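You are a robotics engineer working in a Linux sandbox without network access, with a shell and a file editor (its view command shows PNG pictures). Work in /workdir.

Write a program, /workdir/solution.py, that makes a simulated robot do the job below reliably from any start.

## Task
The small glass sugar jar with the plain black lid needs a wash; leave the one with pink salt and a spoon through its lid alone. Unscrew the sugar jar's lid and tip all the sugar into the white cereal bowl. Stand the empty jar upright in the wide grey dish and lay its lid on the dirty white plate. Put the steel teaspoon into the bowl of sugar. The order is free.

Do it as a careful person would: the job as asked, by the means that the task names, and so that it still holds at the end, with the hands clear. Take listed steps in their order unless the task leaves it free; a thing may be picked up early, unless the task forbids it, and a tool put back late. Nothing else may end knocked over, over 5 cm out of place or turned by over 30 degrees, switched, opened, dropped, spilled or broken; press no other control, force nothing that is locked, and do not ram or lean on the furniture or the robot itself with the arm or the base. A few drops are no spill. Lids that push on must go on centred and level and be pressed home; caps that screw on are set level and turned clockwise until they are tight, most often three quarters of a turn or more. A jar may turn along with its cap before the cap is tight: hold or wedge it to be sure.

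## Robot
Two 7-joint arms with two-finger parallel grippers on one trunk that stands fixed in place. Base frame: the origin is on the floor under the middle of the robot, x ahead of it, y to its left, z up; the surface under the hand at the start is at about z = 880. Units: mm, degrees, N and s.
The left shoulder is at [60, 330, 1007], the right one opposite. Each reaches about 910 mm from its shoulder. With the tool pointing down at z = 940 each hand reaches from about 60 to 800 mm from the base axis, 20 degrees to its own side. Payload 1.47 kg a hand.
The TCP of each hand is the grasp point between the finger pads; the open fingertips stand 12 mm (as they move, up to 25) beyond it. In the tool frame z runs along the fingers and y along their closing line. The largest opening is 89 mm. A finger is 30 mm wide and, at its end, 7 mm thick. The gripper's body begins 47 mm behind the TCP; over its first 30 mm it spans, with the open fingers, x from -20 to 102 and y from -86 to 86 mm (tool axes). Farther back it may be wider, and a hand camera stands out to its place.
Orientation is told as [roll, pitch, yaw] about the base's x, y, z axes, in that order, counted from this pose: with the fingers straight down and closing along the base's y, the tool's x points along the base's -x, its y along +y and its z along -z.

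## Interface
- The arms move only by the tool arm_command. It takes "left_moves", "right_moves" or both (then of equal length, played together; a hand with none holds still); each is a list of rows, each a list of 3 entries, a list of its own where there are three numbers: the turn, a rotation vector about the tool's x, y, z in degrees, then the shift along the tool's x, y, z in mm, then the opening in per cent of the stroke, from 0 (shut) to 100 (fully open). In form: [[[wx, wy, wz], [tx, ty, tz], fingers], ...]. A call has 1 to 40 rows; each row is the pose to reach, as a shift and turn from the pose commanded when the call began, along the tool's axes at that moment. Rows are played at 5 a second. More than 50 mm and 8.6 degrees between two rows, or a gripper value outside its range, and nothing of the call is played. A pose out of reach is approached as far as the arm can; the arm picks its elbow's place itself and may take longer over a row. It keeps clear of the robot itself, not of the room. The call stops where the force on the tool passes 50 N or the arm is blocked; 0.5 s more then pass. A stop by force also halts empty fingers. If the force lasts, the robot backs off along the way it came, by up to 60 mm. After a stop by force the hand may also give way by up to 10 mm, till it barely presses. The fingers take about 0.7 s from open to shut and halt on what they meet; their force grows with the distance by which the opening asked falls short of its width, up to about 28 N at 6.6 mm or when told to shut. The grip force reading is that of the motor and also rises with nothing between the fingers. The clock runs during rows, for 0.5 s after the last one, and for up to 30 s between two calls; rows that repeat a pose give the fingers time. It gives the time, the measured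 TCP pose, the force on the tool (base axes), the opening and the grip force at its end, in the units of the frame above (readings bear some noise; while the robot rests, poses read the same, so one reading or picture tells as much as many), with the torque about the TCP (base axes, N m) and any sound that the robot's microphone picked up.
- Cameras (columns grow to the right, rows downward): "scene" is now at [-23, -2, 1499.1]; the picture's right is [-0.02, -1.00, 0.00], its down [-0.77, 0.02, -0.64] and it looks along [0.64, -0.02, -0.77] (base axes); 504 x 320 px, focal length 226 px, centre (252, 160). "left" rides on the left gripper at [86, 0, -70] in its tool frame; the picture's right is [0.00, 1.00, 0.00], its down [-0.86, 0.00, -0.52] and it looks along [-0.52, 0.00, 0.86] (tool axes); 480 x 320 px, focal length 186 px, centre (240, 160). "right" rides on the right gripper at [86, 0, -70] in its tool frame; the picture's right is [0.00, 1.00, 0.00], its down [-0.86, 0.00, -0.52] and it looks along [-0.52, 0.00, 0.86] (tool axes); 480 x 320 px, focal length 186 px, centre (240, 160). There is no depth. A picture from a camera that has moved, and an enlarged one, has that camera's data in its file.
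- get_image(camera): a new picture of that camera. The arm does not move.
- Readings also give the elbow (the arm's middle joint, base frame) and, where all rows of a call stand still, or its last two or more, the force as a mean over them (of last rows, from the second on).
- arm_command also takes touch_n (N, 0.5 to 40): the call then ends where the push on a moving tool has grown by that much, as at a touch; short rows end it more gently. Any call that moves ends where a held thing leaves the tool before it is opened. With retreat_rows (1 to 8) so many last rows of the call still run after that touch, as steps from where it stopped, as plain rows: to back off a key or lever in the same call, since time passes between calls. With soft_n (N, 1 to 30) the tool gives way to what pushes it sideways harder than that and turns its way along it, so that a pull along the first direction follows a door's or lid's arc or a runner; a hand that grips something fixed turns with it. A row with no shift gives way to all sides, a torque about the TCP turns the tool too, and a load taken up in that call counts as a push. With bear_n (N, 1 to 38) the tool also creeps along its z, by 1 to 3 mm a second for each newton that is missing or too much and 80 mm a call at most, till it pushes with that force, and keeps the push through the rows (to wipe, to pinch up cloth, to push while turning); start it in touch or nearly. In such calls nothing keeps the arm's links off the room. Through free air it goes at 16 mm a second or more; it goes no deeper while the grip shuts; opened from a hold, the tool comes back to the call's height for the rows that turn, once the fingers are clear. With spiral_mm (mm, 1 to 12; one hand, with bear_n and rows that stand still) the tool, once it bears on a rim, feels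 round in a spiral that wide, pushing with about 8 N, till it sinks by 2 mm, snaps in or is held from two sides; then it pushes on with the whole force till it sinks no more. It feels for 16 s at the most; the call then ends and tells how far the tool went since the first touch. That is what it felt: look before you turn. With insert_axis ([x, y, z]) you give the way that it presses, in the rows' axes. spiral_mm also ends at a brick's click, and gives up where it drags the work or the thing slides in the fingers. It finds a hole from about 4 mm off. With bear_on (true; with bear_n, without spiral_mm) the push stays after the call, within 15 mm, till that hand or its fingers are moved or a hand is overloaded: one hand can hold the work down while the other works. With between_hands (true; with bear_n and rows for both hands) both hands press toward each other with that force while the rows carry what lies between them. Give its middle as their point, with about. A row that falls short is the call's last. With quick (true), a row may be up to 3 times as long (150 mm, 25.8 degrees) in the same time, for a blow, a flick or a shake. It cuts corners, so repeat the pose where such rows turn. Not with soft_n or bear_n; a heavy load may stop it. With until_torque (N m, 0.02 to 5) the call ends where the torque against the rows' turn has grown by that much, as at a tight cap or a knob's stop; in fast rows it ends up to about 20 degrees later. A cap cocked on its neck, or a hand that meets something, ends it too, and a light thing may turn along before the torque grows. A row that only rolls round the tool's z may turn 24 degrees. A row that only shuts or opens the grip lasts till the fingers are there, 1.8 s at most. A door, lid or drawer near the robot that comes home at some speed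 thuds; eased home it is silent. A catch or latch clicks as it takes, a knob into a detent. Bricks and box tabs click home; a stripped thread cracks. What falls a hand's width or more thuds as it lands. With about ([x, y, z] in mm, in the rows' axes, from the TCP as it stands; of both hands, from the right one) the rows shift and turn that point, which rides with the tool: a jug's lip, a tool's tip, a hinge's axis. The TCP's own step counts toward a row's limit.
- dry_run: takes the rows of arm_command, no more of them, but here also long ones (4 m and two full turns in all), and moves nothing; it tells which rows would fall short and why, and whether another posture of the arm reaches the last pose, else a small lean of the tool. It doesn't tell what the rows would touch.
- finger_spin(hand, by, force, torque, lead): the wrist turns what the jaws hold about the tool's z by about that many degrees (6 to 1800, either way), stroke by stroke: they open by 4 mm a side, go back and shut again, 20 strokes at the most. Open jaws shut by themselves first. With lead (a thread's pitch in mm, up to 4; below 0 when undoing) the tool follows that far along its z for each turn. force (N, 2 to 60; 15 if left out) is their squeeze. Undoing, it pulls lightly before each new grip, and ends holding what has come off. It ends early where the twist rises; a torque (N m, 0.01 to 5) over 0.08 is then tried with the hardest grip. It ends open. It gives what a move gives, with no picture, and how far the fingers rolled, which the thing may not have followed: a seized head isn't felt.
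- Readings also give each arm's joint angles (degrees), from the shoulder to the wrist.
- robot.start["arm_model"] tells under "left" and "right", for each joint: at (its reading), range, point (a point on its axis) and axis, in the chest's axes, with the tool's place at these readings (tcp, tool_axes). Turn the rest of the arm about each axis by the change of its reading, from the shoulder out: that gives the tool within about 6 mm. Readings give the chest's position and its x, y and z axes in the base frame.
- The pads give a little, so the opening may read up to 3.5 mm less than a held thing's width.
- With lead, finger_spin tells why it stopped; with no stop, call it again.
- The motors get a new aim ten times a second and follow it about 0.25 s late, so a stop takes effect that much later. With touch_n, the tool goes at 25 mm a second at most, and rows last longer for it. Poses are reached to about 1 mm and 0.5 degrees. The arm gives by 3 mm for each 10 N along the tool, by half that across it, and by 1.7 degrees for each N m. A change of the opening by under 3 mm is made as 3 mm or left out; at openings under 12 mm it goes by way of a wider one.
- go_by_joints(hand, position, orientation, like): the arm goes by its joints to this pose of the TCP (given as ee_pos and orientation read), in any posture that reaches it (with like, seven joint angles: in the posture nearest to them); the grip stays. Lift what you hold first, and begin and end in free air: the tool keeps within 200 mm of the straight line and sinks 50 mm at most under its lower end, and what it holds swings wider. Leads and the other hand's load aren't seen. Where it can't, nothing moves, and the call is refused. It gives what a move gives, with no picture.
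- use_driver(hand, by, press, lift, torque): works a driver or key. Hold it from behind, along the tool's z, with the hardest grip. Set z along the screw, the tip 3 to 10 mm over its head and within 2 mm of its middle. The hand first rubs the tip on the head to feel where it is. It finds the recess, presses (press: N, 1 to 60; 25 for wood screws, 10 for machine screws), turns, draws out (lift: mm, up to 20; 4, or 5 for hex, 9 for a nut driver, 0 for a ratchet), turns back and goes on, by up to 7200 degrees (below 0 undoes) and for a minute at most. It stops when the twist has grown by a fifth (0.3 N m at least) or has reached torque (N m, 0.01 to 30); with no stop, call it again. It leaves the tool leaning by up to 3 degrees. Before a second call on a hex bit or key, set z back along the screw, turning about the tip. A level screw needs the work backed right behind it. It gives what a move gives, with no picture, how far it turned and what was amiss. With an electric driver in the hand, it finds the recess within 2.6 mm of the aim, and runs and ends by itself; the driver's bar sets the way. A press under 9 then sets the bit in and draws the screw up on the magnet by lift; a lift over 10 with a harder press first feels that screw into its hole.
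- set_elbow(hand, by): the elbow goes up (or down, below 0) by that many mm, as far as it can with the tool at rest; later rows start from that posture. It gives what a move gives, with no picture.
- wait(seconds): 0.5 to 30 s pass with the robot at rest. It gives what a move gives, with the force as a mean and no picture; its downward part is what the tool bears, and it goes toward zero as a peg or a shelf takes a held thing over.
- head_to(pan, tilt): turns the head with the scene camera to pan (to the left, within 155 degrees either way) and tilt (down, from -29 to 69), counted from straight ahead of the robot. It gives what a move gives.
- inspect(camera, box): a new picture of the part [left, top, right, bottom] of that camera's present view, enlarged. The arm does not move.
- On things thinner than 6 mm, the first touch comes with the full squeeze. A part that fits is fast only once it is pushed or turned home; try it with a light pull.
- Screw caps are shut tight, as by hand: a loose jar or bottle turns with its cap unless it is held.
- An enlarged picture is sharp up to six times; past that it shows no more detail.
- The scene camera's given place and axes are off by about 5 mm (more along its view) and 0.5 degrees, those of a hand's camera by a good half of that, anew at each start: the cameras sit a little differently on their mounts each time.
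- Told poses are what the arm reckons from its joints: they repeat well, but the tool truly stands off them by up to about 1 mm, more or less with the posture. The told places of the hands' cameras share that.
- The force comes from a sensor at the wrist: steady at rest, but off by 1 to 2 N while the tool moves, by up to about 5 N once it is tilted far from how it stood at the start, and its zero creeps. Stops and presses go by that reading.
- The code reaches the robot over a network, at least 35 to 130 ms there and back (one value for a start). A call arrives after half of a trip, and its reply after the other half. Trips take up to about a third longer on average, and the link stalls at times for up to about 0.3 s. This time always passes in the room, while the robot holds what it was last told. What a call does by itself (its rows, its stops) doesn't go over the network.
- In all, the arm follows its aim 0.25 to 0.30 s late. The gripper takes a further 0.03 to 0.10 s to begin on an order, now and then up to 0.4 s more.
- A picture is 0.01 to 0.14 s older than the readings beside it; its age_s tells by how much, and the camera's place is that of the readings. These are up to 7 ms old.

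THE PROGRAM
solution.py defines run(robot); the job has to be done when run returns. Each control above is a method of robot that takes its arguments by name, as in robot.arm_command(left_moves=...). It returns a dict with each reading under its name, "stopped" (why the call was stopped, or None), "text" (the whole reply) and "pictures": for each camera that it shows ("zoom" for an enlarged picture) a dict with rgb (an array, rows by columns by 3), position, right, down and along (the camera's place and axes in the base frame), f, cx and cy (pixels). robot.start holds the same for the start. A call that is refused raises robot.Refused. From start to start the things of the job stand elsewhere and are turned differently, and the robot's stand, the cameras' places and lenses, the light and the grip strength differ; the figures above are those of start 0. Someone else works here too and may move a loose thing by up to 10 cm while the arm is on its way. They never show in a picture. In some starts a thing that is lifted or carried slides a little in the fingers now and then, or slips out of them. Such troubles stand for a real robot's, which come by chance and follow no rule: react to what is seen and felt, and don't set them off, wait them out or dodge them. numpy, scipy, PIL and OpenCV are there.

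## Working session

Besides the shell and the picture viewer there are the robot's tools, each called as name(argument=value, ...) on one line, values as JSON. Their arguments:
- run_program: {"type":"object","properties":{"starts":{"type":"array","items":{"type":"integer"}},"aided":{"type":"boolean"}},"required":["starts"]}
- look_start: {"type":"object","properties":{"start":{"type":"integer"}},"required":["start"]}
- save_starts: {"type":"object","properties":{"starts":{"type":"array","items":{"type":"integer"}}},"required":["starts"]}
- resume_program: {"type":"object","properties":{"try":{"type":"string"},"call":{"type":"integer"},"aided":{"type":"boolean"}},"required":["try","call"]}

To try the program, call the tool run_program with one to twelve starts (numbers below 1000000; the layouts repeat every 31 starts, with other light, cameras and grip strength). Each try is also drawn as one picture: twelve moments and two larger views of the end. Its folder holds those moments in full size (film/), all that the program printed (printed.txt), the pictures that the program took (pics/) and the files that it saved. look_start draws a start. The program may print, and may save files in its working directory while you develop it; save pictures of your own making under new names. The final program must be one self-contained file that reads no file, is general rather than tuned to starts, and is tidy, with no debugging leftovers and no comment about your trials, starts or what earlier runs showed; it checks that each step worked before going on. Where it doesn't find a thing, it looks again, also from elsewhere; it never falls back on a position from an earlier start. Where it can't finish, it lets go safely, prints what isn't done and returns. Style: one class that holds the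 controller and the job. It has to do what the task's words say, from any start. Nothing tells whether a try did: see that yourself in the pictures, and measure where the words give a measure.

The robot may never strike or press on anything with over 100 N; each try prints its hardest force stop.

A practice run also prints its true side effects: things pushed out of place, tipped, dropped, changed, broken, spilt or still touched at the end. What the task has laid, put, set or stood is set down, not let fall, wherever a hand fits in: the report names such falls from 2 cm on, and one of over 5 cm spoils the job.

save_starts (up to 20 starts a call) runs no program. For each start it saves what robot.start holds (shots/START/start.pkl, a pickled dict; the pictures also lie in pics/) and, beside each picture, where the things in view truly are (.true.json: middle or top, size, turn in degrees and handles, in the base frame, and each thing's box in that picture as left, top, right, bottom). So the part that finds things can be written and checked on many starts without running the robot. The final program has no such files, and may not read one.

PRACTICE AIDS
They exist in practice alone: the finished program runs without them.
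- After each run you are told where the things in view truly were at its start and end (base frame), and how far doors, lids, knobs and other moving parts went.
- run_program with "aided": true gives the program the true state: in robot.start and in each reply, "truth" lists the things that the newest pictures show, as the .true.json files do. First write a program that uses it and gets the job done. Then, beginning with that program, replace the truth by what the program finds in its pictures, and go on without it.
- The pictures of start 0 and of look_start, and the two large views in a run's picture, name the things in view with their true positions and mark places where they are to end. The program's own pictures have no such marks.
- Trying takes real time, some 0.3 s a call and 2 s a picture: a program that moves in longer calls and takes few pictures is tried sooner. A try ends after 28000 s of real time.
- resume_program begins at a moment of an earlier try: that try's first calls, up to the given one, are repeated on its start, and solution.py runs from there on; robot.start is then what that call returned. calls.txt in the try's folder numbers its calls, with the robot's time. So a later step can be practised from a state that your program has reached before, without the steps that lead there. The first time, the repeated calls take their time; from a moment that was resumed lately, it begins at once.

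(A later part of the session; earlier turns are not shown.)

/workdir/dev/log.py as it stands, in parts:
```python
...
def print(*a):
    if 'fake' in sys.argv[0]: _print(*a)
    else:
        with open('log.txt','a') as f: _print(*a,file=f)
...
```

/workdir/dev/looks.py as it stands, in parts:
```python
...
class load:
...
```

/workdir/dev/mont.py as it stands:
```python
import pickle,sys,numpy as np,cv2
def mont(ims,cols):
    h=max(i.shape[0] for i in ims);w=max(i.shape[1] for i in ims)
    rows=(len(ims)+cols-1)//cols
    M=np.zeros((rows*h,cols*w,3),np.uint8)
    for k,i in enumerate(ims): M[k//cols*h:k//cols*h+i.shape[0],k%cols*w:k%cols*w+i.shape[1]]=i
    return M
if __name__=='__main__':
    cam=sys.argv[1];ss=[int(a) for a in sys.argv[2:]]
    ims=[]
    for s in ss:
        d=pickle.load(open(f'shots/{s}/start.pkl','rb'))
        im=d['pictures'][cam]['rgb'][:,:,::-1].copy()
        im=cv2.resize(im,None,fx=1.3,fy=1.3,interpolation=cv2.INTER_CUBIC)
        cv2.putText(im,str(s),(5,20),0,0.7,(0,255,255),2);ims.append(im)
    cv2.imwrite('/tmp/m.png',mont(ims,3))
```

View /tmp/ends.png

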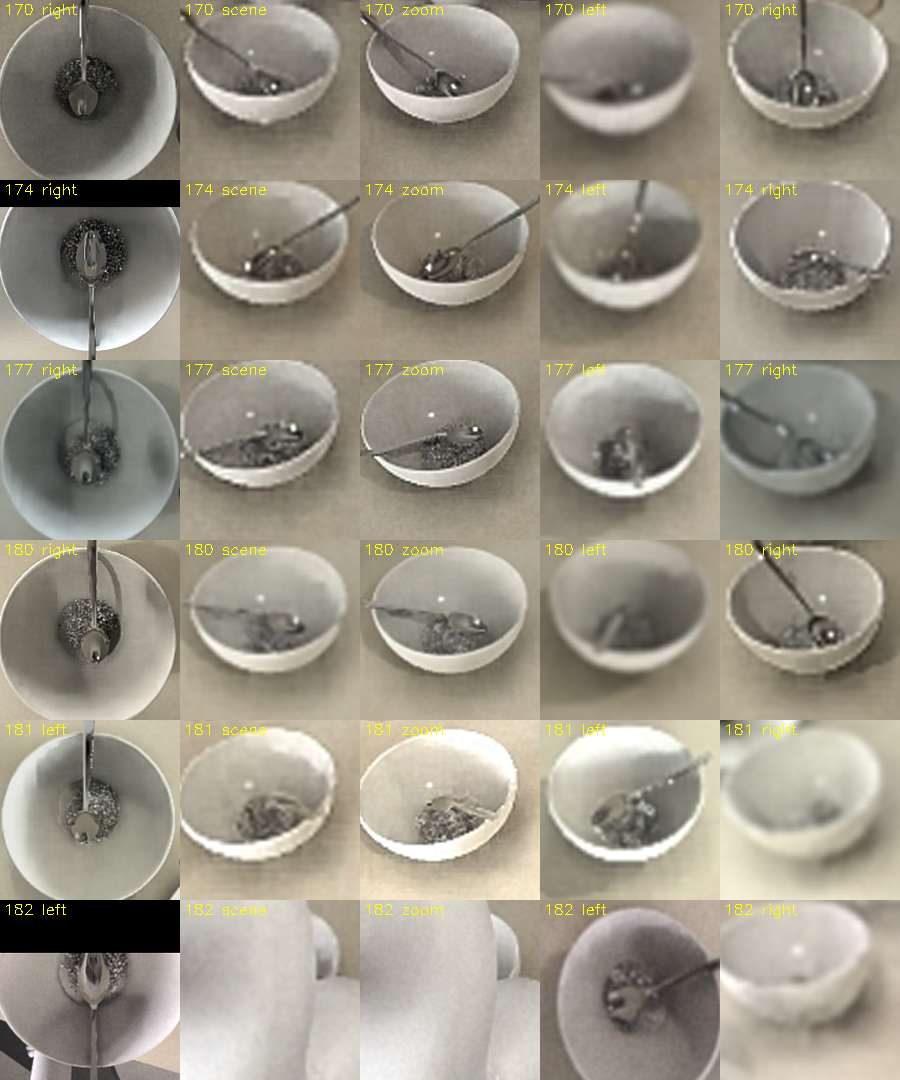

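run_program(starts=[183,184,185,187,190,194,202,192,211,186,188,189])

```text
start 183: the program ran to its end; ended at 313 s after 211 calls; force stops 0; side effects: none; picture: runs/043_start183/film.png
truly, at the start (base frame, mm): sugar jar middle [456.0, -65.0, 932.0], turned -118.0 degrees; cereal bowl middle [744.0, 6.0, 914.0], turned -85.0 degrees; pasta bowl middle [479.0, -403.0, 902.0], turned -88.0 degrees; sugar jar lid middle [456.0, -65.0, 981.0], turned -118.0 degrees; lunch plate middle [752.0, 221.0, 890.0], turned 170.0 degrees; teaspoon middle [705.0, -216.0, 887.0], turned 4.0 degrees
truly, at the end (base frame, mm): sugar jar middle [479.0, -407.0, 939.0], turned 167.0 degrees; cereal bowl middle [744.0, 6.0, 914.0], turned -85.0 degrees; pasta bowl middle [479.0, -403.0, 902.0], turned -88.0 degrees; sugar jar lid middle [744.0, 222.0, 896.0], turned 179.0 degrees; lunch plate middle [752.0, 221.0, 890.0], turned 171.0 degrees; teaspoon middle [763.0, 28.0, 928.0], turned -146.0 degrees
truly, parts that move: tea drawer slides from 0 (shut) to 420 (open) mm: 0 at the start, 0 to 0 on the way, 0 at the end; kettle switch turns from 0 (shut) to 14 (open) degrees: 0 at the start, 0 to 0 on the way, 0 at the end; kettle lid turns from 0 (shut) to 82 (open) degrees: -0 at the start, -0 to -0 on the way, -0 at the end; toaster browning dial turns from 0 (shut) to 250 (open) degrees: 100 at the start, 100 to 100 on the way, 100 at the end; toaster lever slides from 0 (shut) to 76 (open) mm: -0 at the start, -0 to -0 on the way, -0 at the end; spray bottle trigger turns from 0 (shut) to 20 (open) degrees: -0 at the start, -0 to -0 on the way, -0 at the end; cutlery drawer slides from 0 (shut) to 420 (open) mm: 0 at the start, 0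 to 0 on the way, 0 at the end; utensil drawer slides from 0 (shut) to 420 (open) mm: 0 at the start, 0 to 0 on the way, 0 at the end
Trouble: the spoon is no longer where it was.

start 184: the program ran to its end; ended at 320 s after 211 calls; force stops 0; side effects: none; picture: runs/043_start184/film.png
truly, at the start (base frame, mm): sugar jar middle [449.0, -300.0, 932.0], turned 104.0 degrees; cereal bowl middle [467.0, 63.0, 914.0], turned -10.0 degrees; pasta bowl middle [491.0, -533.0, 902.0], turned 105.0 degrees; sugar jar lid middle [449.0, -300.0, 981.0], turned 104.0 degrees; lunch plate middle [685.0, 197.0, 890.0], turned -174.0 degrees; teaspoon middle [661.0, -111.0, 887.0], turned 153.0 degrees
truly, at the end (base frame, mm): sugar jar middle [493.0, -535.0, 939.0], turned 40.0 degrees; cereal bowl middle [467.0, 63.0, 914.0], turned -10.0 degrees; pasta bowl middle [491.0, -533.0, 902.0], turned 105.0 degrees; sugar jar lid middle [683.0, 200.0, 896.0], turned -48.0 degrees; lunch plate middle [685.0, 197.0, 890.0], turned -174.0 degrees; teaspoon middle [490.0, 74.0, 926.0], turned -149.0 degrees; lid middle [630.0, 438.0, 996.0], turned -60.0 degrees
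truly, parts that move: kettle lid turns from 0 (shut) to 82 (open) degrees: -0 at the start, -0 to -0 on the way, -0 at the end; kettle switch turns from 0 (shut) to 14 (open) degrees: 0 at the start, 0 to 0 on the way, 0 at the end; cutlery drawer slides from 0 (shut) to 420 (open) mm: 0 at the start, 0 to 0 on the way, 0 at the end; utensil drawer slides from 0 (shut) to 420 (open) mm: 0 at the start, 0 to 0 on the way, 0 at the end; tea drawer slides from 0 (shut) to 420 (open) mm: 0 at the start, 0 to 0 on the way, 0 at the end; toaster lever slides from 0 (shut) to 76 (open) mm: -0 at the start, -0 to -0 on the way, -0 at the end; toaster browning dial turns from 0 (shut) to 250 (open) degrees: 100 at the start, 100 to 100 on the way, 100 at the end; spray bottle trigger turns from 0 (shut) to 20 (open) degrees: -0 at the start, -0 to -0 on the way, -0 at the end

start 185: the program ran to its end; ended at 354 s after 245 calls; force stops 0; side effects: none; picture: runs/043_start185/film.png
truly, at the start (base frame, mm): sugar jar middle [322.0, -111.0, 932.0], turned 157.0 degrees; cereal bowl middle [315.0, 64.0, 914.0], turned 173.0 degrees; pasta bowl middle [324.0, -385.0, 902.0], turned -93.0 degrees; sugar jar lid middle [322.0, -111.0, 981.0], turned 157.0 degrees; lunch plate middle [568.0, 179.0, 890.0], turned 1.0 degrees; teaspoon middle [614.0, -227.0, 887.0], turned 25.0 degrees; lid middle [530.0, 338.0, 996.0], turned -60.0 degrees
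truly, at the end (base frame, mm): sugar jar middle [325.0, -378.0, 939.0], turned 165.0 degrees; cereal bowl middle [315.0, 64.0, 914.0], turned 173.0 degrees; pasta bowl middle [324.0, -385.0, 902.0], turned -93.0 degrees; sugar jar lid middle [565.0, 179.0, 896.0], turned 71.0 degrees; lunch plate middle [568.0, 179.0, 890.0], turned 1.0 degrees; teaspoon middle [310.0, 90.0, 927.0], turned -84.0 degrees; lid middle [530.0, 338.0, 996.0], turned -60.0 degrees; steel pot clip middle [705.0, -687.0, 1259.0], turned -90.0 degrees; frother plunger middle [705.0, -714.0, 1232.0], turned -90.0 degrees; juice box middle [530.0, 338.0, 939.0], turned -60.0 degrees
truly, parts that move: toaster browning dial turns from 0 (shut) to 250 (open) degrees: 100 at the start, 100 to 100 on the way, 100 at the end; toaster lever slides from 0 (shut) to 76 (open) mm: -0 at the start, -0 to -0 on the way, -0 at the end; kettle lid turns from 0 (shut) to 82 (open) degrees: -0 at the start, -0 to -0 on the way, -0 at the end; kettle switch turns from 0 (shut) to 14 (open) degrees: 0 at the start, 0 to 0 on the way, 0 at the end; tea drawer slides from 0 (shut) to 420 (open) mm: 0 at the start, 0 to 0 on the way, 0 at the end; spray bottle trigger turns from 0 (shut) to 20 (open) degrees: -0 at the start, -0 to -0 on the way, -0 at the end; cutlery drawer slides from 0 (shut) to 420 (open) mm: 0 at the start, 0 to 0 on the way, 0 at the end; utensil drawer slides from 0 (shut) to 420 (open) mm: 0 at the start, 0 to 0 on the way, 0 at the end
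Trouble: the jar slipped out of the right hand.

start 187: the program ran to its end; ended at 325 s after 213 calls; force stops 0; side effects: none; picture: runs/043_start187/film.png
truly, at the start (base frame, mm): sugar jar middle [607.0, -54.0, 932.0], turned 29.0 degrees; cereal bowl middle [316.0, 156.0, 914.0], turned -94.0 degrees; pasta bowl middle [351.0, -406.0, 902.0], turned 83.0 degrees; sugar jar lid middle [607.0, -54.0, 981.0], turned 29.0 degrees; lunch plate middle [593.0, 208.0, 890.0], turned 119.0 degrees; teaspoon middle [604.0, -167.0, 887.0], turned 175.0 degrees; sponge middle [550.0, -305.0, 896.0]
truly, at the end (base frame, mm): sugar jar middle [351.0, -406.0, 939.0], turned 7.0 degrees; cereal bowl middle [316.0, 156.0, 914.0], turned -94.0 degrees; pasta bowl middle [351.0, -406.0, 902.0], turned 83.0 degrees; sugar jar lid middle [592.0, 211.0, 896.0], turned -93.0 degrees; lunch plate middle [593.0, 208.0, 890.0], turned 119.0 degrees; teaspoon middle [340.0, 173.0, 928.0], turned -143.0 degrees; lid middle [530.0, 438.0, 996.0], turned -60.0 degrees; steel pot clip middle [705.0, -587.0, 1259.0], turned -90.0 degrees; frother plunger middle [705.0, -614.0, 1232.0], turned -90.0 degrees; cutlery caddy middle [717.0, -618.0, 1212.0], turned -90.0 degrees; plastic spoon middle [741.0, -604.0, 1234.0], turned 10.0 degrees; juice box middle [530.0, 438.0, 939.0], turned -60.0 degrees
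truly, parts that move: toaster browning dial turns from 0 (shut) to 250 (open) degrees: 100 at the start, 100 to 100 on the way, 100 at the end; kettle lid turns from 0 (shut) to 82 (open) degrees: -0 at the start, -0 to -0 on the way, -0 at the end; kettle switch turns from 0 (shut) to 14 (open) degrees: 0 at the start, 0 to 0 on the way, 0 at the end; spray bottle trigger turns from 0 (shut) to 20 (open) degrees: -0 at the start, -0 to -0 on the way, -0 at the end; tea drawer slides from 0 (shut) to 420 (open) mm: 0 at the start, 0 to 0 on the way, 0 at the end; toaster lever slides from 0 (shut) to 76 (open) mm: -0 at the start, -0 to -0 on the way, -0 at the end; cutlery drawer slides from 0 (shut) to 420 (open) mm: 0 at the start, 0 to 0 on the way, 0 at the end; utensil drawer slides from 0 (shut) to 420 (open) mm: 0 at the start, 0 to 0 on the way, 0 at the end

start 190: the program ran to its end; ended at 920 s after 456 calls; force stops 0; side effects: none; picture: runs/043_start190/film.png
truly, at the start (base frame, mm): sugar jar middle [294.0, -153.0, 932.0], turned -144.0 degrees; cereal bowl middle [476.0, -91.0, 914.0], turned 161.0 degrees; pasta bowl middle [341.0, -376.0, 902.0], turned -102.0 degrees; sugar jar lid middle [294.0, -153.0, 981.0], turned -144.0 degrees; lunch plate middle [547.0, 165.0, 890.0], turned -19.0 degrees; teaspoon middle [623.0, -137.0, 887.0], turned -106.0 degrees; lid middle [530.0, 338.0, 996.0], turned -60.0 degrees
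truly, at the end (base frame, mm): sugar jar middle [341.0, -380.0, 939.0], turned -167.0 degrees; cereal bowl middle [476.0, -91.0, 914.0], turned 161.0 degrees; pasta bowl middle [341.0, -376.0, 902.0], turned -102.0 degrees; sugar jar lid middle [553.0, 170.0, 896.0], turned -154.0 degrees; lunch plate middle [547.0, 165.0, 890.0], turned -19.0 degrees; teaspoon middle [581.0, -54.0, 887.0], turned -107.0 degrees; lid middle [530.0, 338.0, 996.0], turned -60.0 degrees; steel pot clip middle [705.0, -687.0, 1259.0], turned -90.0 degrees; juice box middle [530.0, 338.0, 939.0], turned -60.0 degrees
truly, parts that move: toaster browning dial turns from 0 (shut) to 250 (open) degrees: 100 at the start, 100 to 100 on the way, 100 at the end; toaster lever slides from 0 (shut) to 76 (open) mm: -0 at the start, -0 to -0 on the way, -0 at the end; tea drawer slides from 0 (shut) to 420 (open) mm: 0 at the start, 0 to 0 on the way, 0 at the end; cutlery drawer slides from 0 (shut) to 420 (open) mm: 0 at the start, 0 to 0 on the way, 0 at the end; kettle switch turns from 0 (shut) to 14 (open) degrees: 0 at the start, 0 to 0 on the way, 0 at the end; kettle lid turns from 0 (shut) to 82 (open) degrees: -0 at the start, -0 to -0 on the way, -0 at the end; spray bottle trigger turns from 0 (shut) to 20 (open) degrees: -0 at the start, -0 to -0 on the way, -0 at the end; utensil drawer slides from 0 (shut) to 420 (open) mm: 0 at the start, 0 to 0 on the way, 0 at the end
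Trouble: the spoon is no longer where it was.
Trouble: the spoon was not found.
Trouble: the spoon was not found.
Trouble: the spoon was not found.
Trouble: the spoon was not found.
Trouble: the spoon was not found.
Trouble: the spoon was not found.
Not done: the spoon is not in the bowl.

start 194: the program ran to its end; ended at 345 s after 236 calls; force stops 0; side effects: none; picture: runs/043_start194/film.png
truly, at the start (base frame, mm): sugar jar middle [620.0, -96.0, 932.0], turned 9.0 degrees; cereal bowl middle [459.0, 116.0, 914.0], turned -106.0 degrees; pasta bowl middle [464.0, -447.0, 902.0], turned 88.0 degrees; sugar jar lid middle [620.0, -96.0, 981.0], turned 9.0 degrees; lunch plate middle [722.0, 260.0, 890.0], turned 98.0 degrees; teaspoon middle [680.0, -172.0, 887.0], turned 2.0 degrees
truly, at the end (base frame, mm): sugar jar middle [464.0, -446.0, 939.0], turned -84.0 degrees; cereal bowl middle [459.0, 116.0, 914.0], turned -106.0 degrees; pasta bowl middle [464.0, -447.0, 902.0], turned 88.0 degrees; sugar jar lid middle [718.0, 262.0, 896.0], turned 71.0 degrees; lunch plate middle [722.0, 260.0, 890.0], turned 98.0 degrees; teaspoon middle [459.0, 143.0, 927.0], turned -83.0 degrees; lid middle [630.0, 438.0, 996.0], turned -60.0 degrees
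truly, parts that move: kettle lid turns from 0 (shut) to 82 (open) degrees: -0 at the start, -0 to -0 on the way, -0 at the end; toaster browning dial turns from 0 (shut) to 250 (open) degrees: 100 at the start, 100 to 100 on the way, 100 at the end; kettle switch turns from 0 (shut) to 14 (open) degrees: 0 at the start, 0 to 0 on the way, 0 at the end; toaster lever slides from 0 (shut) to 76 (open) mm: -0 at the start, -0 to -0 on the way, -0 at the end; tea drawer slides from 0 (shut) to 420 (open) mm: 0 at the start, 0 to 0 on the way, 0 at the end; spray bottle trigger turns from 0 (shut) to 20 (open) degrees: -0 at the start, -0 to -0 on the way, -0 at the end; cutlery drawer slides from 0 (shut) to 420 (open) mm: 0 at the start, 0 to 0 on the way, 0 at the end; toaster cancel button slides from 0 (shut) to 2 (open) mm: -0 at the start, -0 to -0 on the way, -0 at the end
Trouble: the spoon is no longer where it was.

start 202: the program ran to its end; ended at 318 s after 225 calls; force stops 0; side effects: none; picture: runs/043_start202/film.png
truly, at the start (base frame, mm): sugar jar middle [549.0, 61.0, 932.0], turned 168.0 degrees; cereal bowl middle [320.0, 257.0, 914.0], turned 39.0 degrees; pasta bowl middle [354.0, -453.0, 902.0], turned -94.0 degrees; sugar jar lid middle [549.0, 61.0, 981.0], turned 168.0 degrees; lunch plate middle [605.0, 300.0, 890.0], turned -90.0 degrees; teaspoon middle [622.0, -61.0, 887.0], turned -76.0 degrees; sponge middle [550.0, -305.0, 896.0]; plastic beaker middle [645.0, -404.0, 977.0], turned -90.0 degrees; plastic beaker middle [645.0, -404.0, 943.0], turned -90.0 degrees
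truly, at the end (base frame, mm): sugar jar middle [354.0, -443.0, 939.0], turned 158.0 degrees; cereal bowl middle [320.0, 257.0, 914.0], turned 39.0 degrees; pasta bowl middle [354.0, -453.0, 902.0], turned -94.0 degrees; sugar jar lid middle [606.0, 299.0, 896.0], turned -82.0 degrees; lunch plate middle [605.0, 300.0, 890.0], turned -90.0 degrees; teaspoon middle [319.0, 227.0, 928.0], turned 72.0 degrees; lid middle [530.0, 438.0, 996.0], turned -60.0 degrees; steel pot clip middle [705.0, -587.0, 1259.0], turned -90.0 degrees; frother plunger middle [705.0, -614.0, 1232.0], turned -90.0 degrees; cutlery caddy middle [717.0, -618.0, 1212.0], turned -90.0 degrees; plastic spoon middle [741.0, -604.0, 1234.0], turned 10.0 degrees; juice box middle [530.0, 438.0, 939.0], turned -60.0 degrees
truly, parts that move: toaster lever slides from 0 (shut) to 76 (open) mm: -0 at the start, -0 to -0 on the way, -0 at the end; kettle lid turns from 0 (shut) to 82 (open) degrees: -0 at the start, -0 to -0 on the way, -0 at the end; toaster browning dial turns from 0 (shut) to 250 (open) degrees: 100 at the start, 100 to 100 on the way, 100 at the end; spray bottle trigger turns from 0 (shut) to 20 (open) degrees: -0 at the start, -0 to -0 on the way, -0 at the end; kettle switch turns from 0 (shut) to 14 (open) degrees: 0 at the start, 0 to 0 on the way, 0 at the end; tea drawer slides from 0 (shut) to 420 (open) mm: 0 at the start, 0 to 0 on the way, 0 at the end; cutlery drawer slides from 0 (shut) to 420 (open) mm: 0 at the start, 0 to 0 on the way, 0 at the end; utensil drawer slides from 0 (shut) to 420 (open) mm: 0 at the start, 0 to 0 on the way, 0 at the end
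Trouble: the right hand fell short: out of reach.
Trouble: the right hand missed the spoon.

start 192: the program ran to its end; ended at 271 s after 192 calls; force stops 0; side effects: none; picture: runs/043_start192/film.png
truly, at the start (base frame, mm): sugar jar middle [335.0, -144.0, 932.0], turned -77.0 degrees; cereal bowl middle [380.0, 55.0, 914.0], turned 27.0 degrees; pasta bowl middle [378.0, -343.0, 902.0], turned -91.0 degrees; sugar jar lid middle [335.0, -144.0, 981.0], turned -77.0 degrees; lunch plate middle [598.0, 232.0, 890.0], turned 0.0 degrees; teaspoon middle [554.0, -58.0, 887.0], turned -84.0 degrees; lid middle [580.0, 438.0, 996.0], turned -60.0 degrees; sponge middle [600.0, -305.0, 896.0]
truly, at the end (base frame, mm): sugar jar middle [380.0, -343.0, 939.0], turned -111.0 degrees; cereal bowl middle [380.0, 55.0, 914.0], turned 27.0 degrees; pasta bowl middle [378.0, -343.0, 902.0], turned -91.0 degrees; sugar jar lid middle [599.0, 236.0, 896.0], turned 121.0 degrees; lunch plate middle [598.0, 232.0, 890.0], turned 0.0 degrees; teaspoon middle [397.0, 74.0, 927.0], turned -130.0 degrees; lid middle [580.0, 438.0, 996.0], turned -60.0 degrees; steel pot clip middle [755.0, -588.0, 1259.0], turned -90.0 degrees; frother plunger middle [755.0, -614.0, 1232.0], turned -90.0 degrees
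truly, parts that move: tea drawer slides from 0 (shut) to 420 (open) mm: 0 at the start, 0 to 0 on the way, 0 at the end; cutlery drawer slides from 0 (shut) to 420 (open) mm: 0 at the start, 0 to 0 on the way, 0 at the end; kettle switch turns from 0 (shut) to 14 (open) degrees: 0 at the start, 0 to 0 on the way, 0 at the end; kettle lid turns from 0 (shut) to 82 (open) degrees: -0 at the start, -0 to -0 on the way, -0 at the end; toaster browning dial turns from 0 (shut) to 250 (open) degrees: 100 at the start, 100 to 100 on the way, 100 at the end; toaster cancel button slides from 0 (shut) to 2 (open) mm: -0 at the start, -0 to -0 on the way, -0 at the end; utensil drawer slides from 0 (shut) to 420 (open) mm: 0 at the start, 0 to 0 on the way, 0 at the end; spray bottle trigger turns from 0 (shut) to 20 (open) degrees: -0 at the start, -0 to -0 on the way, -0 at the end

start 211: the program ran to its end; ended at 308 s after 208 calls; force stops 0; side effects: none; picture: runs/043_start211/film.png
truly, at the start (base frame, mm): sugar jar middle [332.0, -95.0, 932.0], turned 75.0 degrees; cereal bowl middle [535.0, 68.0, 914.0], turned 17.0 degrees; pasta bowl middle [420.0, -320.0, 902.0], turned -90.0 degrees; sugar jar lid middle [332.0, -95.0, 981.0], turned 75.0 degrees; lunch plate middle [655.0, 300.0, 890.0], turned -90.0 degrees; teaspoon middle [631.0, -69.0, 887.0], turned -14.0 degrees
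truly, at the end (base frame, mm): sugar jar middle [420.0, -316.0, 939.0], turned 97.0 degrees; cereal bowl middle [535.0, 68.0, 914.0], turned 17.0 degrees; pasta bowl middle [420.0, -320.0, 902.0], turned -90.0 degrees; sugar jar lid middle [652.0, 302.0, 896.0], turned -148.0 degrees; lunch plate middle [655.0, 300.0, 890.0], turned -90.0 degrees; teaspoon middle [541.0, 93.0, 927.0], turned -98.0 degrees; lid middle [580.0, 438.0, 996.0], turned -60.0 degrees; steel pot clip middle [755.0, -587.0, 1259.0], turned -90.0 degrees; frother plunger middle [755.0, -614.0, 1232.0], turned -90.0 degrees
truly, parts that move: tea drawer slides from 0 (shut) to 420 (open) mm: 0 at the start, 0 to 0 on the way, 0 at the end; cutlery drawer slides from 0 (shut) to 420 (open) mm: 0 at the start, 0 to 0 on the way, 0 at the end; kettle lid turns from 0 (shut) to 82 (open) degrees: -0 at the start, -0 to -0 on the way, -0 at the end; kettle switch turns from 0 (shut) to 14 (open) degrees: 0 at the start, 0 to 0 on the way, 0 at the end; toaster browning dial turns from 0 (shut) to 250 (open) degrees: 100 at the start, 100 to 100 on the way, 100 at the end; toaster lever slides from 0 (shut) to 76 (open) mm: -0 at the start, -0 to -0 on the way, -0 at the end; utensil drawer slides from 0 (shut) to 420 (open) mm: 0 at the start, 0 to 0 on the way, 0 at the end; spray bottle trigger turns from 0 (shut) to 20 (open) degrees: -0 at the start, -0 to -0 on the way, -0 at the end

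start 186: the program ran to its end; ended at 283 s after 192 calls; force stops 0; side effects: none; picture: runs/043_start186/film.png
truly, at the start (base frame, mm): sugar jar middle [351.0, -84.0, 932.0], turned 153.0 degrees; cereal bowl middle [371.0, 103.0, 914.0], turned -64.0 degrees; pasta bowl middle [388.0, -315.0, 902.0], turned -170.0 degrees; sugar jar lid middle [351.0, -84.0, 981.0], turned 153.0 degrees; lunch plate middle [601.0, 284.0, 890.0], turned -6.0 degrees; teaspoon middle [697.0, -52.0, 887.0], turned 115.0 degrees
truly, at the end (base frame, mm): sugar jar middle [383.0, -316.0, 939.0], turned 98.0 degrees; cereal bowl middle [371.0, 103.0, 914.0], turned -64.0 degrees; pasta bowl middle [388.0, -315.0, 902.0], turned -170.0 degrees; sugar jar lid middle [598.0, 280.0, 896.0], turned -31.0 degrees; lunch plate middle [601.0, 284.0, 890.0], turned -6.0 degrees; teaspoon middle [349.0, 118.0, 927.0], turned -45.0 degrees; lid middle [580.0, 438.0, 996.0], turned -60.0 degrees; steel pot clip middle [755.0, -587.0, 1259.0], turned -90.0 degrees; frother plunger middle [755.0, -614.0, 1232.0], turned -90.0 degrees
truly, parts that move: tea drawer slides from 0 (shut) to 420 (open) mm: 0 at the start, 0 to 0 on the way, 0 at the end; cutlery drawer slides from 0 (shut) to 420 (open) mm: 0 at the start, 0 to 0 on the way, 0 at the end; kettle switch turns from 0 (shut) to 14 (open) degrees: 0 at the start, 0 to 0 on the way, 0 at the end; kettle lid turns from 0 (shut) to 82 (open) degrees: -0 at the start, -0 to -0 on the way, -0 at the end; toaster lever slides from 0 (shut) to 76 (open) mm: -0 at the start, -0 to -0 on the way, -0 at the end; toaster browning dial turns from 0 (shut) to 250 (open) degrees: 100 at the start, 100 to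 100 on the way, 100 at the end; toaster cancel button slides from 0 (shut) to 2 (open) mm: -0 at the start, -0 to -0 on the way, -0 at the end; utensil drawer slides from 0 (shut) to 420 (open) mm: 0 at the start, 0 to 0 on the way, 0 at the end

start 188: the program ran to its end; ended at 319 s after 207 calls; force stops 0; side effects: none; picture: runs/043_start188/film.png
truly, at the start (base frame, mm): sugar jar middle [677.0, 38.0, 932.0], turned -101.0 degrees; cereal bowl middle [424.0, 248.0, 914.0], turned 63.0 degrees; pasta bowl middle [383.0, -297.0, 902.0], turned -80.0 degrees; sugar jar lid middle [677.0, 38.0, 981.0], turned -101.0 degrees; lunch plate middle [655.0, 300.0, 890.0], turned -90.0 degrees; teaspoon middle [661.0, -109.0, 887.0], turned -6.0 degrees; sponge middle [600.0, -305.0, 896.0]
truly, at the end (base frame, mm): sugar jar middle [381.0, -301.0, 939.0], turned -126.0 degrees; cereal bowl middle [424.0, 248.0, 914.0], turned 63.0 degrees; pasta bowl middle [383.0, -297.0, 902.0], turned -80.0 degrees; sugar jar lid middle [658.0, 301.0, 896.0], turned 124.0 degrees; lunch plate middle [655.0, 300.0, 890.0], turned -90.0 degrees; teaspoon middle [422.0, 273.0, 927.0], turned -94.0 degrees; lid middle [580.0, 438.0, 996.0], turned -60.0 degrees; steel pot clip middle [755.0, -587.0, 1259.0], turned -90.0 degrees; frother plunger middle [755.0, -614.0, 1232.0], turned -90.0 degrees
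truly, parts that move: kettle switch turns from 0 (shut) to 14 (open) degrees: 0 at the start, 0 to 0 on the way, 0 at the end; tea drawer slides from 0 (shut) to 420 (open) mm: 0 at the start, 0 to 0 on the way, 0 at the end; kettle lid turns from 0 (shut) to 82 (open) degrees: -0 at the start, -0 to -0 on the way, -0 at the end; cutlery drawer slides from 0 (shut) to 420 (open) mm: 0 at the start, 0 to 0 on the way, 0 at the end; toaster lever slides from 0 (shut) to 76 (open) mm: -0 at the start, -0 to -0 on the way, -0 at the end; toaster cancel button slides from 0 (shut) to 2 (open) mm: -0 at the start, -0 to -0 on the way, -0 at the end; utensil drawer slides from 0 (shut) to 420 (open) mm: 0 at the start, 0 to 0 on the way, 0 at the end; spray bottle trigger turns from 0 (shut) to 20 (open) degrees: -0 at the start, -0 to -0 on the way, -0 at the end

start 189: the program ran to its end; ended at 290 s after 205 calls; force stops 0; side effects: none; picture: runs/043_start189/film.png
truly, at the start (base frame, mm): sugar jar middle [631.0, -77.0, 932.0], turned -141.0 degrees; cereal bowl middle [408.0, 107.0, 914.0], turned -17.0 degrees; pasta bowl middle [527.0, -548.0, 902.0], turned -5.0 degrees; sugar jar lid middle [631.0, -77.0, 981.0], turned -141.0 degrees; lunch plate middle [660.0, 165.0, 890.0], turned -61.0 degrees; teaspoon middle [653.0, -180.0, 887.0], turned -178.0 degrees; lid middle [630.0, 388.0, 996.0], turned -60.0 degrees
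truly, at the end (base frame, mm): sugar jar middle [523.0, -547.0, 939.0], turned -172.0 degrees; cereal bowl middle [408.0, 107.0, 914.0], turned -17.0 degrees; pasta bowl middle [527.0, -548.0, 902.0], turned -5.0 degrees; sugar jar lid middle [662.0, 164.0, 896.0], turned 2.0 degrees; lunch plate middle [660.0, 165.0, 890.0], turned -61.0 degrees; teaspoon middle [413.0, 134.0, 928.0], turned -99.0 degrees; lid middle [630.0, 388.0, 996.0], turned -60.0 degrees
truly, parts that move: toaster browning dial turns from 0 (shut) to 250 (open) degrees: 100 at the start, 100 to 100 on the way, 100 at the end; kettle lid turns from 0 (shut) to 82 (open) degrees: -0 at the start, -0 to -0 on the way, -0 at the end; toaster lever slides from 0 (shut) to 76 (open) mm: -0 at the start, -0 to -0 on the way, -0 at the end; kettle switch turns from 0 (shut) to 14 (open) degrees: 0 at the start, 0 to 0 on the way, 0 at the end; tea drawer slides from 0 (shut) to 420 (open) mm: 0 at the start, 0 to 0 on the way, 0 at the end; cutlery drawer slides from 0 (shut) to 420 (open) mm: 0 at the start, 0 to 0 on the way, 0 at the end; utensil drawer slides from 0 (shut) to 420 (open) mm: 0 at the start, 0 to 0 on the way, 0 at the end; spray bottle trigger turns from 0 (shut) to 20 (open) degrees: -0 at the start, -0 to -0 on the way, -0 at the end
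```

```bash
cd /workdir; ls runs/043_start190/pics | grep png | tr '\n' ' '; echo; sed -n 135,215p runs/043_start190/calls.txt | awk '{printf "%s:%s:%s  ",$1,$2,$4}'; ls dev; cat dev/res.py | head -60
```

```text
000_left.png 000_right.png 000_scene.png 014_scene.png 015_zoom.png 016_left.png 017_right.png 022_left.png 031_right.png 036_scene.png 047_scene.png 048_left.png 049_right.png 051_left.png 053_left.png 055_left.png 069_right.png 101_scene.png 102_left.png 103_right.png 109_right.png 122_scene.png 123_left.png 124_right.png 126_left.png 128_left.png 130_left.png 137_scene.png 138_left.png 139_right.png 141_scene.png 142_left.png 143_right.png 151_scene.png 152_left.png 153_right.png 154_left.png 159_left.png 167_scene.png 168_zoom.png 169_left.png 170_right.png 177_right.png 180_right.png 192_scene.png 193_zoom.png 194_left.png 195_right.png 199_left.png 207_right.png 215_left.png 222_right.png 231_left.png 238_right.png 246_scene.png 247_zoom.png 248_left.png 249_right.png 253_left.png 260_right.png 268_left.png 275_right.png 284_left.png 291_right.png 299_scene.png 300_zoom.png 301_left.png 302_right.png 306_right.png 313_left.png 321_right.png 328_left.png 336_right.png 343_left.png 351_scene.png 352_zoom.png 353_left.png 354_right.png 358_right.png 365_left.png 372_right.png 380_left.png 388_right.png 395_left.png 403_scene.png 404_zoom.png 405_left.png 406_right.png 410_right.png 417_left.png 424_right.png 431_left.png 439_right.png 446_left.png 454_scene.png 455_zoom.png 456_left.png 457_right.png 461_right.png 468_left.png 475_right.png 482_left.png 490_right.png 497_left.png 
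135:201.7:arm_command  136:201.8:get_image  137:202.7:arm_command  138:205.1:go_by_joints  139:206.6:go_by_joints  140:208.0:go_by_joints  141:208.9:arm_command  142:210.0:head_to  143:210.2:get_image  144:210.3:inspect  145:210.5:get_image  146:210.6:get_image  147:229.1:go_by_joints  148:230.5:go_by_joints  149:232.0:go_by_joints  150:232.1:dry_run  151:233.0:arm_command  152:233.1:get_image  153:235.0:arm_command  154:236.1:arm_command  155:236.2:get_image  156:237.7:arm_command  157:239.1:arm_command  158:240.4:arm_command  159:241.3:arm_command  160:243.8:go_by_joints  161:245.2:go_by_joints  162:246.5:go_by_joints  163:248.0:go_by_joints  164:249.3:arm_command  165:250.4:head_to  166:250.6:get_image  167:250.7:inspect  168:250.9:get_image  169:251.1:get_image  170:254.7:go_by_joints  171:256.2:go_by_joints  172:257.6:go_by_joints  173:257.8:get_image  174:259.2:go_by_joints  175:260.7:go_by_joints  176:262.2:go_by_joints  177:263.9:go_by_joints  178:265.3:go_by_joints  179:266.8:go_by_joints  180:266.9:get_image  181:268.5:go_by_joints  182:269.9:go_by_joints  183:271.6:go_by_joints  184:276.1:go_by_joints  185:277.7:go_by_joints  186:279.3:go_by_joints  187:279.4:get_image  188:281.1:go_by_joints  189:282.6:go_by_joints  190:284.2:go_by_joints  191:285.9:go_by_joints  192:287.4:go_by_joints  193:288.9:go_by_joints  194:289.1:get_image  195:290.8:go_by_joints  196:292.3:go_by_joints  197:294.0:go_by_joints  198:320.0:go_by_joints  199:321.5:go_by_joints  200:322.9:go_by_joints  201:323.1:get_image  202:324.6:go_by_joints  203:326.1:go_by_joints  204:327.5:go_by_joints  205:329.0:go_by_joints  206:330.5:go_by_joints  207:332.0:go_by_joints  208:332.2:get_image  209:333.7:go_by_joints  210:335.2:go_by_joints  211:336.7:go_by_joints  212:367.4:arm_command  213:368.2:arm_command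  214:369.4:head_to  215:369.5:get_image  aid.py
allk.py
base.py
bg.py
build.py
carve_run.py
cmp.py
data.py
e1.py
e2.py
e3.py
e4.py
e5.py
e6.py
ed.py
ends.py
ev.sh
exp87.py
exp89.py
fake.py
fakeall.sh
far.py
fault.n
fault.py
fault.txt
fus.py
fus2.py
fus_cache.py
inh.py
kin.py
log.py
log.txt
looks.py
mapev.py
masks.py
mont.py
offs.py
rect.py
res.py
res.txt
sag.py
spv.py
steps.py
summ.py
sv.py
t1.py
t10.py
t11.py
t12.py
t13.py
t14.py
t15.py
t16.py
t17.py
t18.py
t19.py
t2.py
t20.py
t21.py
t22.py
t3.py
t4.py
t5.py
t6.py
t7.py
t8.py
t9.py
tab.py
v.py
RES=eval(open('/workdir/dev/res.txt').read())
_run0=run
class _R:
    def __init__(s,r):
        s.r=r;d=pickle.load(open(f'/workdir/runs/{RES[0]}/looks.pkl','rb'))['start']
        now=r.wait(seconds=0.5);s.start={**d,**now,'arm_model':d['arm_model'],'pictures':{},'head pan, tilt':d['head pan, tilt']}
    def __getattr__(s,k): return getattr(s.r,k)
_jr=Job.run
def _jr2(s):
    for h in HANDS: s.opening[h]=s.state[h+'_width']
    s.opened=RES[1].get('opened',False)
    s.back_off();s.survey();s.__dict__.update(RES[1]);_jr(s)
Job.run=_jr2
def run(robot): _run0(_R(robot))
```

View /workdir/runs/043_start190/film.png

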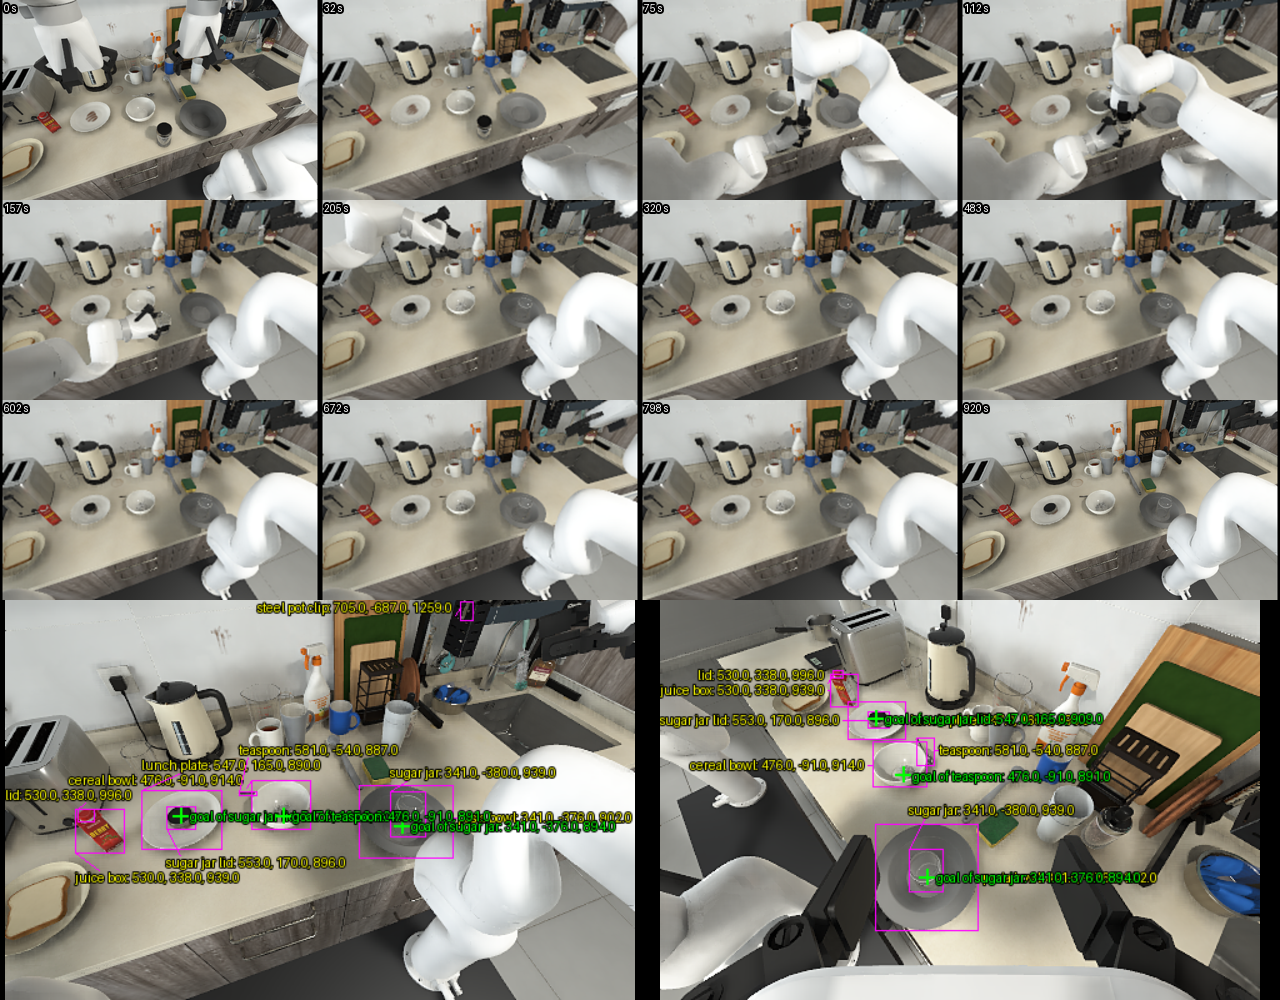

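```bash
cd /workdir && cat > /tmp/e3.py <<'E'
import sys,glob,json,cv2,numpy as np
tiles=[]
for n in "168_zoom 170_right 177_right 180_right 192_scene 193_zoom 194_left 195_right 199_left 207_right 215_left 222_right 231_left 238_right".split():
    f=f'runs/043_start190/pics/{n}.json'
    j=json.load(open(f))
    pos=np.array(j['position']);ax=np.array([j[k] for k in('right','down','along')])
    p=ax@(np.r_[581,-70,887]-pos)
    u=j['f']*p[:2]/p[2]+(j['cx'],j['cy']); r=150*j['f']/max(p[2],50)
    im=cv2.imread(f[:-5]+'.png')
    M=np.array([[125/r,0,125-u[0]*125/r],[0,125/r,125-u[1]*125/r]])
    t=cv2.warpAffine(im,M,(250,250),flags=cv2.INTER_CUBIC)
    cv2.putText(t,n,(3,14),0,0.5,(0,255,255),1);tiles.append(t)
    print(n,pos.round())
tiles.append(tiles[0]*0)
cv2.imwrite('/tmp/m.png',np.vstack([np.hstack(tiles[i:i+5]) for i in range(0,15,5)]))
E
python /tmp/e3.py; cat dev/data.py dev/tab.py dev/log.py dev/looks.py | head -220
```

```text
168_zoom [ -25.  -26. 1502.]
170_right [ 301. -524. 1449.]
177_right [ 649.  -43. 1067.]
180_right [ 653.  -41. 1030.]
192_scene [ -25.  -26. 1502.]
193_zoom [ -25.  -26. 1502.]
194_left [ 358.  418. 1448.]
195_right [ 302. -525. 1449.]
199_left [ 430.  132. 1463.]
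207_right [ 480. -335. 1463.]
215_left [ 281.  -26. 1463.]
222_right [ 426. -125. 1462.]
231_left [ 478.  307. 1463.]
238_right [ 438. -512. 1462.]
import pickle,glob,json,re,numpy as np,cv2,sys
sys.path.insert(0,'/workdir/dev')
from mont import mont
NAMES={'jar':'sugar jar','bowl':'cereal bowl','dish':'pasta bowl','plate':'lunch plate','spoon':'teaspoon'}
def truth(s):
    T={}
    for c in ['scene','left','right']:
        for t in json.load(open(f'/workdir/shots/{s%31}/pics/000_{c}.true.json'))['things']: T[t['name']]=t
    return {k:T[v] for k,v in NAMES.items()}
def surveys():
    out={}
    for f in sorted(glob.glob('/workdir/runs/01[01]_start*/survey.pkl')):
        out[int(re.search(r'start(\d+)',f)[1])]=pickle.load(open(f,'rb'))
    return dict(sorted(out.items()))
"""tab.py RUNGLOB names.. : true / false scores without the prior, errors with it"""
from allk import *
def tab(g,name,show=True):
    G=collections.defaultdict(list)
    for L,k,l in items(g,name):
        f0=L.find(k,False);f=L.find(k);c=np.array(l['truth']['centre'],float);d=apart(f0.points,c)
        t=(f0.map*(d<12)).max();fa=(f0.map*(d>(60 if name=='spoon' else 28))).max();dd=np.linalg.norm(L.view(l['ids'][-1]).position-c)
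        w='/'.join(l['where'].split('/')[-2:])+('<' if dd<145 and 'close' in l['where'] else '')+('W' if l['span']>200 else '')
        dh=abs((f.heading-l['truth']['yaw']+180)%360-180)*(name=='spoon')
        G[w].append((t,fa,apart(f.place,c),dh,f.shown,f.doubt,f"{L.name.split('start')[1]}:{k}"))
    for w,v in G.items():
        a=np.array([x[:6] for x in v]);m=np.median(a,0);nm=[x[6] for x in v]
        print(f'{name:9}{w:24} n{len(v):3} true {a[:,0].min():.2f}({nm[a[:,0].argmin()]})/{m[0]:.2f} false {m[1]:.2f}/{a[:,1].max():.2f}({nm[a[:,1].argmax()]}) err {m[2]:.0f}/{np.sort(a[:,2])[-min(2,len(a))]:.0f}/{a[:,2].max():.0f}({nm[a[:,2].argmax()]}) dh {m[3]:.0f}/{a[:,3].max():.0f} shown {a[:,4].min():.1f}/{m[4]:.1f} doubt {m[5]:.0f}')
if __name__=='__main__':
    for n in sys.argv[2:]: tab(sys.argv[1],n)
import time,sys,traceback,pickle
_print=print
def print(*a):
    if 'fake' in sys.argv[0]: _print(*a)
    else:
        with open('log.txt','a') as f: _print(*a,file=f)
def P(*a): print(*[np.round(x,1).tolist() if isinstance(x,(np.ndarray,float,np.floating)) else x for x in a])
def _wrap(name,after):
    f=getattr(Job,name)
    def g(s,*a,**k):
        t=time.process_time();r=f(s,*a,**k);after(s,r,time.process_time()-t,*a,**k);return r
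    setattr(Job,name,g)
_wrap('plan',lambda s,r,t,*a,**k:P('      plan',a[1].__qualname__.split('.')[1],a[0],'cost',r.cost,r.values,r.keys[1].round().astype(int),'%.1fs'%t))
def _rt(s,r,t,h,g):
    q=np.array([s.joints(h)]+list(r));J=np.concatenate([np.linspace(a,b,12) for a,b in zip(q,q[1:])]);c=s.crowding(h,J,s.opening[h],margin=10)
    P('!! route' if c[2:-1].max()>25 and s.clutter is not None else '      route',h,len(r),[int(np.abs(x).max()) for x in np.diff(q,axis=0)],'worst %.0f at %d/%d'%(c.max(),c.argmax(),len(c)),s.state['time_s'])
_wrap('route',_rt)
def _sw(s,r,t,h,g,**k):
    if not r: P('!! swing failed' if abs(s.joints(h)[1])>6 else '      swing failed',h,s.joints(h),g,s.state.get('text','')[:0])
_wrap('swing',_sw)
def _mv(s,r,t,h,*a,**k):
    d=s.state;P('   ',d['time_s'],sys._getframe(2).f_code.co_name,h,d[h+'_ee_pos'],'F',d[h+'_ft_force'],'T',d[h+'_ft_torque'],'w',d[h+'_width'],d[h+'_grip_force'],'touch' if r is True else '')
_wrap('move',_mv);_wrap('fingers',_mv)
_wrap('in_reach',lambda s,r,t,h,p: r or P('!! dry run refused',h,s.state['time_s'],[v for k,v in s.robot.dry_run(**s.rows(h,p)).items() if 'short' in k]))
_wrap('approach',lambda s,r,t,n,p:P('      use',f'{n}/{r.hand[0]}:{r.cost:.0f}',r.values,r.keys[1].round().astype(int)))
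SEEN=set();PICS=[];LOOKED=[];REPLIES=[]
def _vw(s,r,t,pic,cam):
    r.id=len(PICS);PICS.append(dict(pic={k:v for k,v in pic.items() if k!='rgb'},png=cv2.imencode('.png',pic['rgb'])[1],cam=cam,state={k:v for k,v in s.state.items() if k.startswith(('left','right','time'))},held={h:v and dict(vars(v)) for h,v in s.held.items()}))
_wrap('view',_vw)
def _fd(s,r,t,name,views,centre,span):
    where='/'.join(f.name for f in traceback.extract_stack() if f.name in('survey','close_in','approach','unscrew','pour','hold_jar','stand_jar','lay_lid','fetch_lid','fetch_spoon','dip_spoon'))
    LOOKED.append(dict(name=name,ids=[v.id for v in views],centre=np.array(centre),span=span,opened=s.opened,where=where,place=r.place,score=r.score,heading=r.heading,h0=s.spoon_heading,doubt=dict(s.doubt),at={k:v.copy() for k,v in s.at.items()}))
    P('      find',len(LOOKED)-1,name,where,r.place,r.heading if name=='spoon' else '','score %.2f shown %.2f'%(r.score,r.shown),'off',apart(r.place,centre),'%.1fs'%t)
_wrap('find',_fd)
_hb=Job.handle_in_bowl
def _hb2(s,v,h):
    r=_hb(s,v,h)
    if sys._getframe(1).f_code.co_name!='dip_spoon': return r
    LOOKED.append(dict(name='handle',ids=[v.id],where='handle',opened=True,at={k:v.copy() for k,v in s.at.items()},heading=h));P('!! handle %.2f'%r,'controls',['%.2f'%_hb(s,v,h+d) for d in(45,-45)],'pic',v.id);return r
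Job.handle_in_bowl=_hb2
_wrap('grains_in_jar',lambda s,r,t,h:P('!! grains %.2f'%r if r>.12 else '      grains %.2f'%r))
def _nt(s,r,t,d):
    if d.get('stopped') and 'as much as was asked' not in d['stopped']: P('!! stopped',s.state['time_s'],d['stopped'])
    for k in d:
        if k not in s.robot.start and k not in('stopped','text','truth') and d[k] and 'mean force' not in k and 'allow' not in k and 'stopped' not in k and (k,str(d[k])) not in SEEN: SEEN.add((k,str(d[k])));P('!! key',s.state['time_s'],k,d[k])
_wrap('note',_nt)
class Spy:
    def __init__(s,r): s.r=r;s.n=0;s.t=time.time()
    def __getattr__(s,k):
        v=getattr(s.r,k)
        if k in('start','Refused'): return v
        def f(**a):
            s.n+=1
            if s.n>1200 or time.time()-s.t>2400: raise SystemError('too long')
            d=v(**a)
            if k in('get_image','inspect'): REPLIES.append({'truth':d.get('truth')})
            return d
        return f
def run(robot):
    job=None
    try: job=Job(Spy(robot));job.run();P('Done',job.state['time_s'])
    except Exception as e:
        print(traceback.format_exc());print('!! CRASH',repr(e));_print('CRASH',repr(e))
    pickle.dump(dict(pics=PICS,looked=LOOKED,start={k:v for k,v in robot.start.items() if k!='pictures'},clutter=job and job.clutter is not None and job.clutter.sum(0).astype(np.uint8)),open('looks.pkl','wb'))
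import sys,pickle,glob,time,re;sys.path[:0]=['/workdir','/workdir/dev']
import solution as S
from solution import *
from mont import mont
from builtins import print
class load:
    def __init__(s,f):
        d=pickle.load(open(f if f.endswith('.pkl') else f'/workdir/runs/{f}/looks.pkl','rb'));s.__dict__.update(d);s.cache={};s.name=f.replace('/looks.pkl','').split('/')[-1]
        s.job=S.Job(SimpleNamespace(start=dict(d['start'],pictures={}),Refused=KeyError))
    def view(s,i):
        if i not in s.cache:
            p=s.pics[i];j=s.job;j.state.update(p['state']);j.held={h:v and SimpleNamespace(**v) for h,v in p['held'].items()}
            rgb=cv2.imdecode(p['png'],1);v=j.view(dict(p['pic'],rgb=rgb),p['cam']);v.rgb=rgb;v.cam=p['cam'];s.cache[i]=v
        return s.cache[i]
    def h0(s,k):
        P=[l for l in s.looked[:k] if l['name']=='spoon' and l.get('truth')];return P[-1]['truth']['yaw'] if P else 0
    def find(s,k,prior=True):
        l=s.looked[k];V=[s.view(i) for i in l['ids']];s.job.opened=l['opened'];s.job.at=dict(l['at']) if prior else {};s.job.doubt=l.get('doubt') or {n:5 for n in s.job.at};s.job.spoon_heading=l.get('h0',s.h0(k));return s.job.find(l['name'],V,l['centre'],l['span'])
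def overlay(v):
    im=v.rgb[:,:,::-1].copy();m=(v.layers[...,3]==1).astype(np.uint8)
    cv2.drawContours(im,cv2.findContours(m,cv2.RETR_LIST,cv2.CHAIN_APPROX_NONE)[0],-1,(0,0,255),1);return im
def ring(im,j,v,name,p,col,heading=0):
    if name=='spoon': X=p+along(8)+along(np.linspace(-70,70,15),level(heading))
    else: X=p+along(LOOKS[name][0][0][1])+LOOKS[name][0][0][0]*level(np.arange(0,360,10.))
    for u in j.project(v,X):
        if abs(u).max()<5000: cv2.circle(im,tuple(int(x+.5) for x in u),1,col,-1)
if __name__=='__main__':  # looks.py cols run:k run:k ...
    ims=[]
    for a in sys.argv[2:]:
        r,k=a.split(':');L=load(r);l=L.looked[int(k)];f=L.find(int(k));n='open jar' if l['name']=='jar' and l['opened'] else l['name']
        for i in l['ids']:
            v=L.view(i);im=overlay(v);ring(im,L.job,v,n,f.place,(0,255,0),f.heading)
            if l.get('truth'): ring(im,L.job,v,n,np.r_[l['truth']['centre'][:2],f.place[2]],(255,0,255),l['truth']['yaw'])
            cv2.putText(im,f'{a} {n} {f.score:.2f}',(3,14),0,.5,(0,255,255));ims.append(im)
    cv2.imwrite('/tmp/m.png',mont(ims,int(sys.argv[1])))
```

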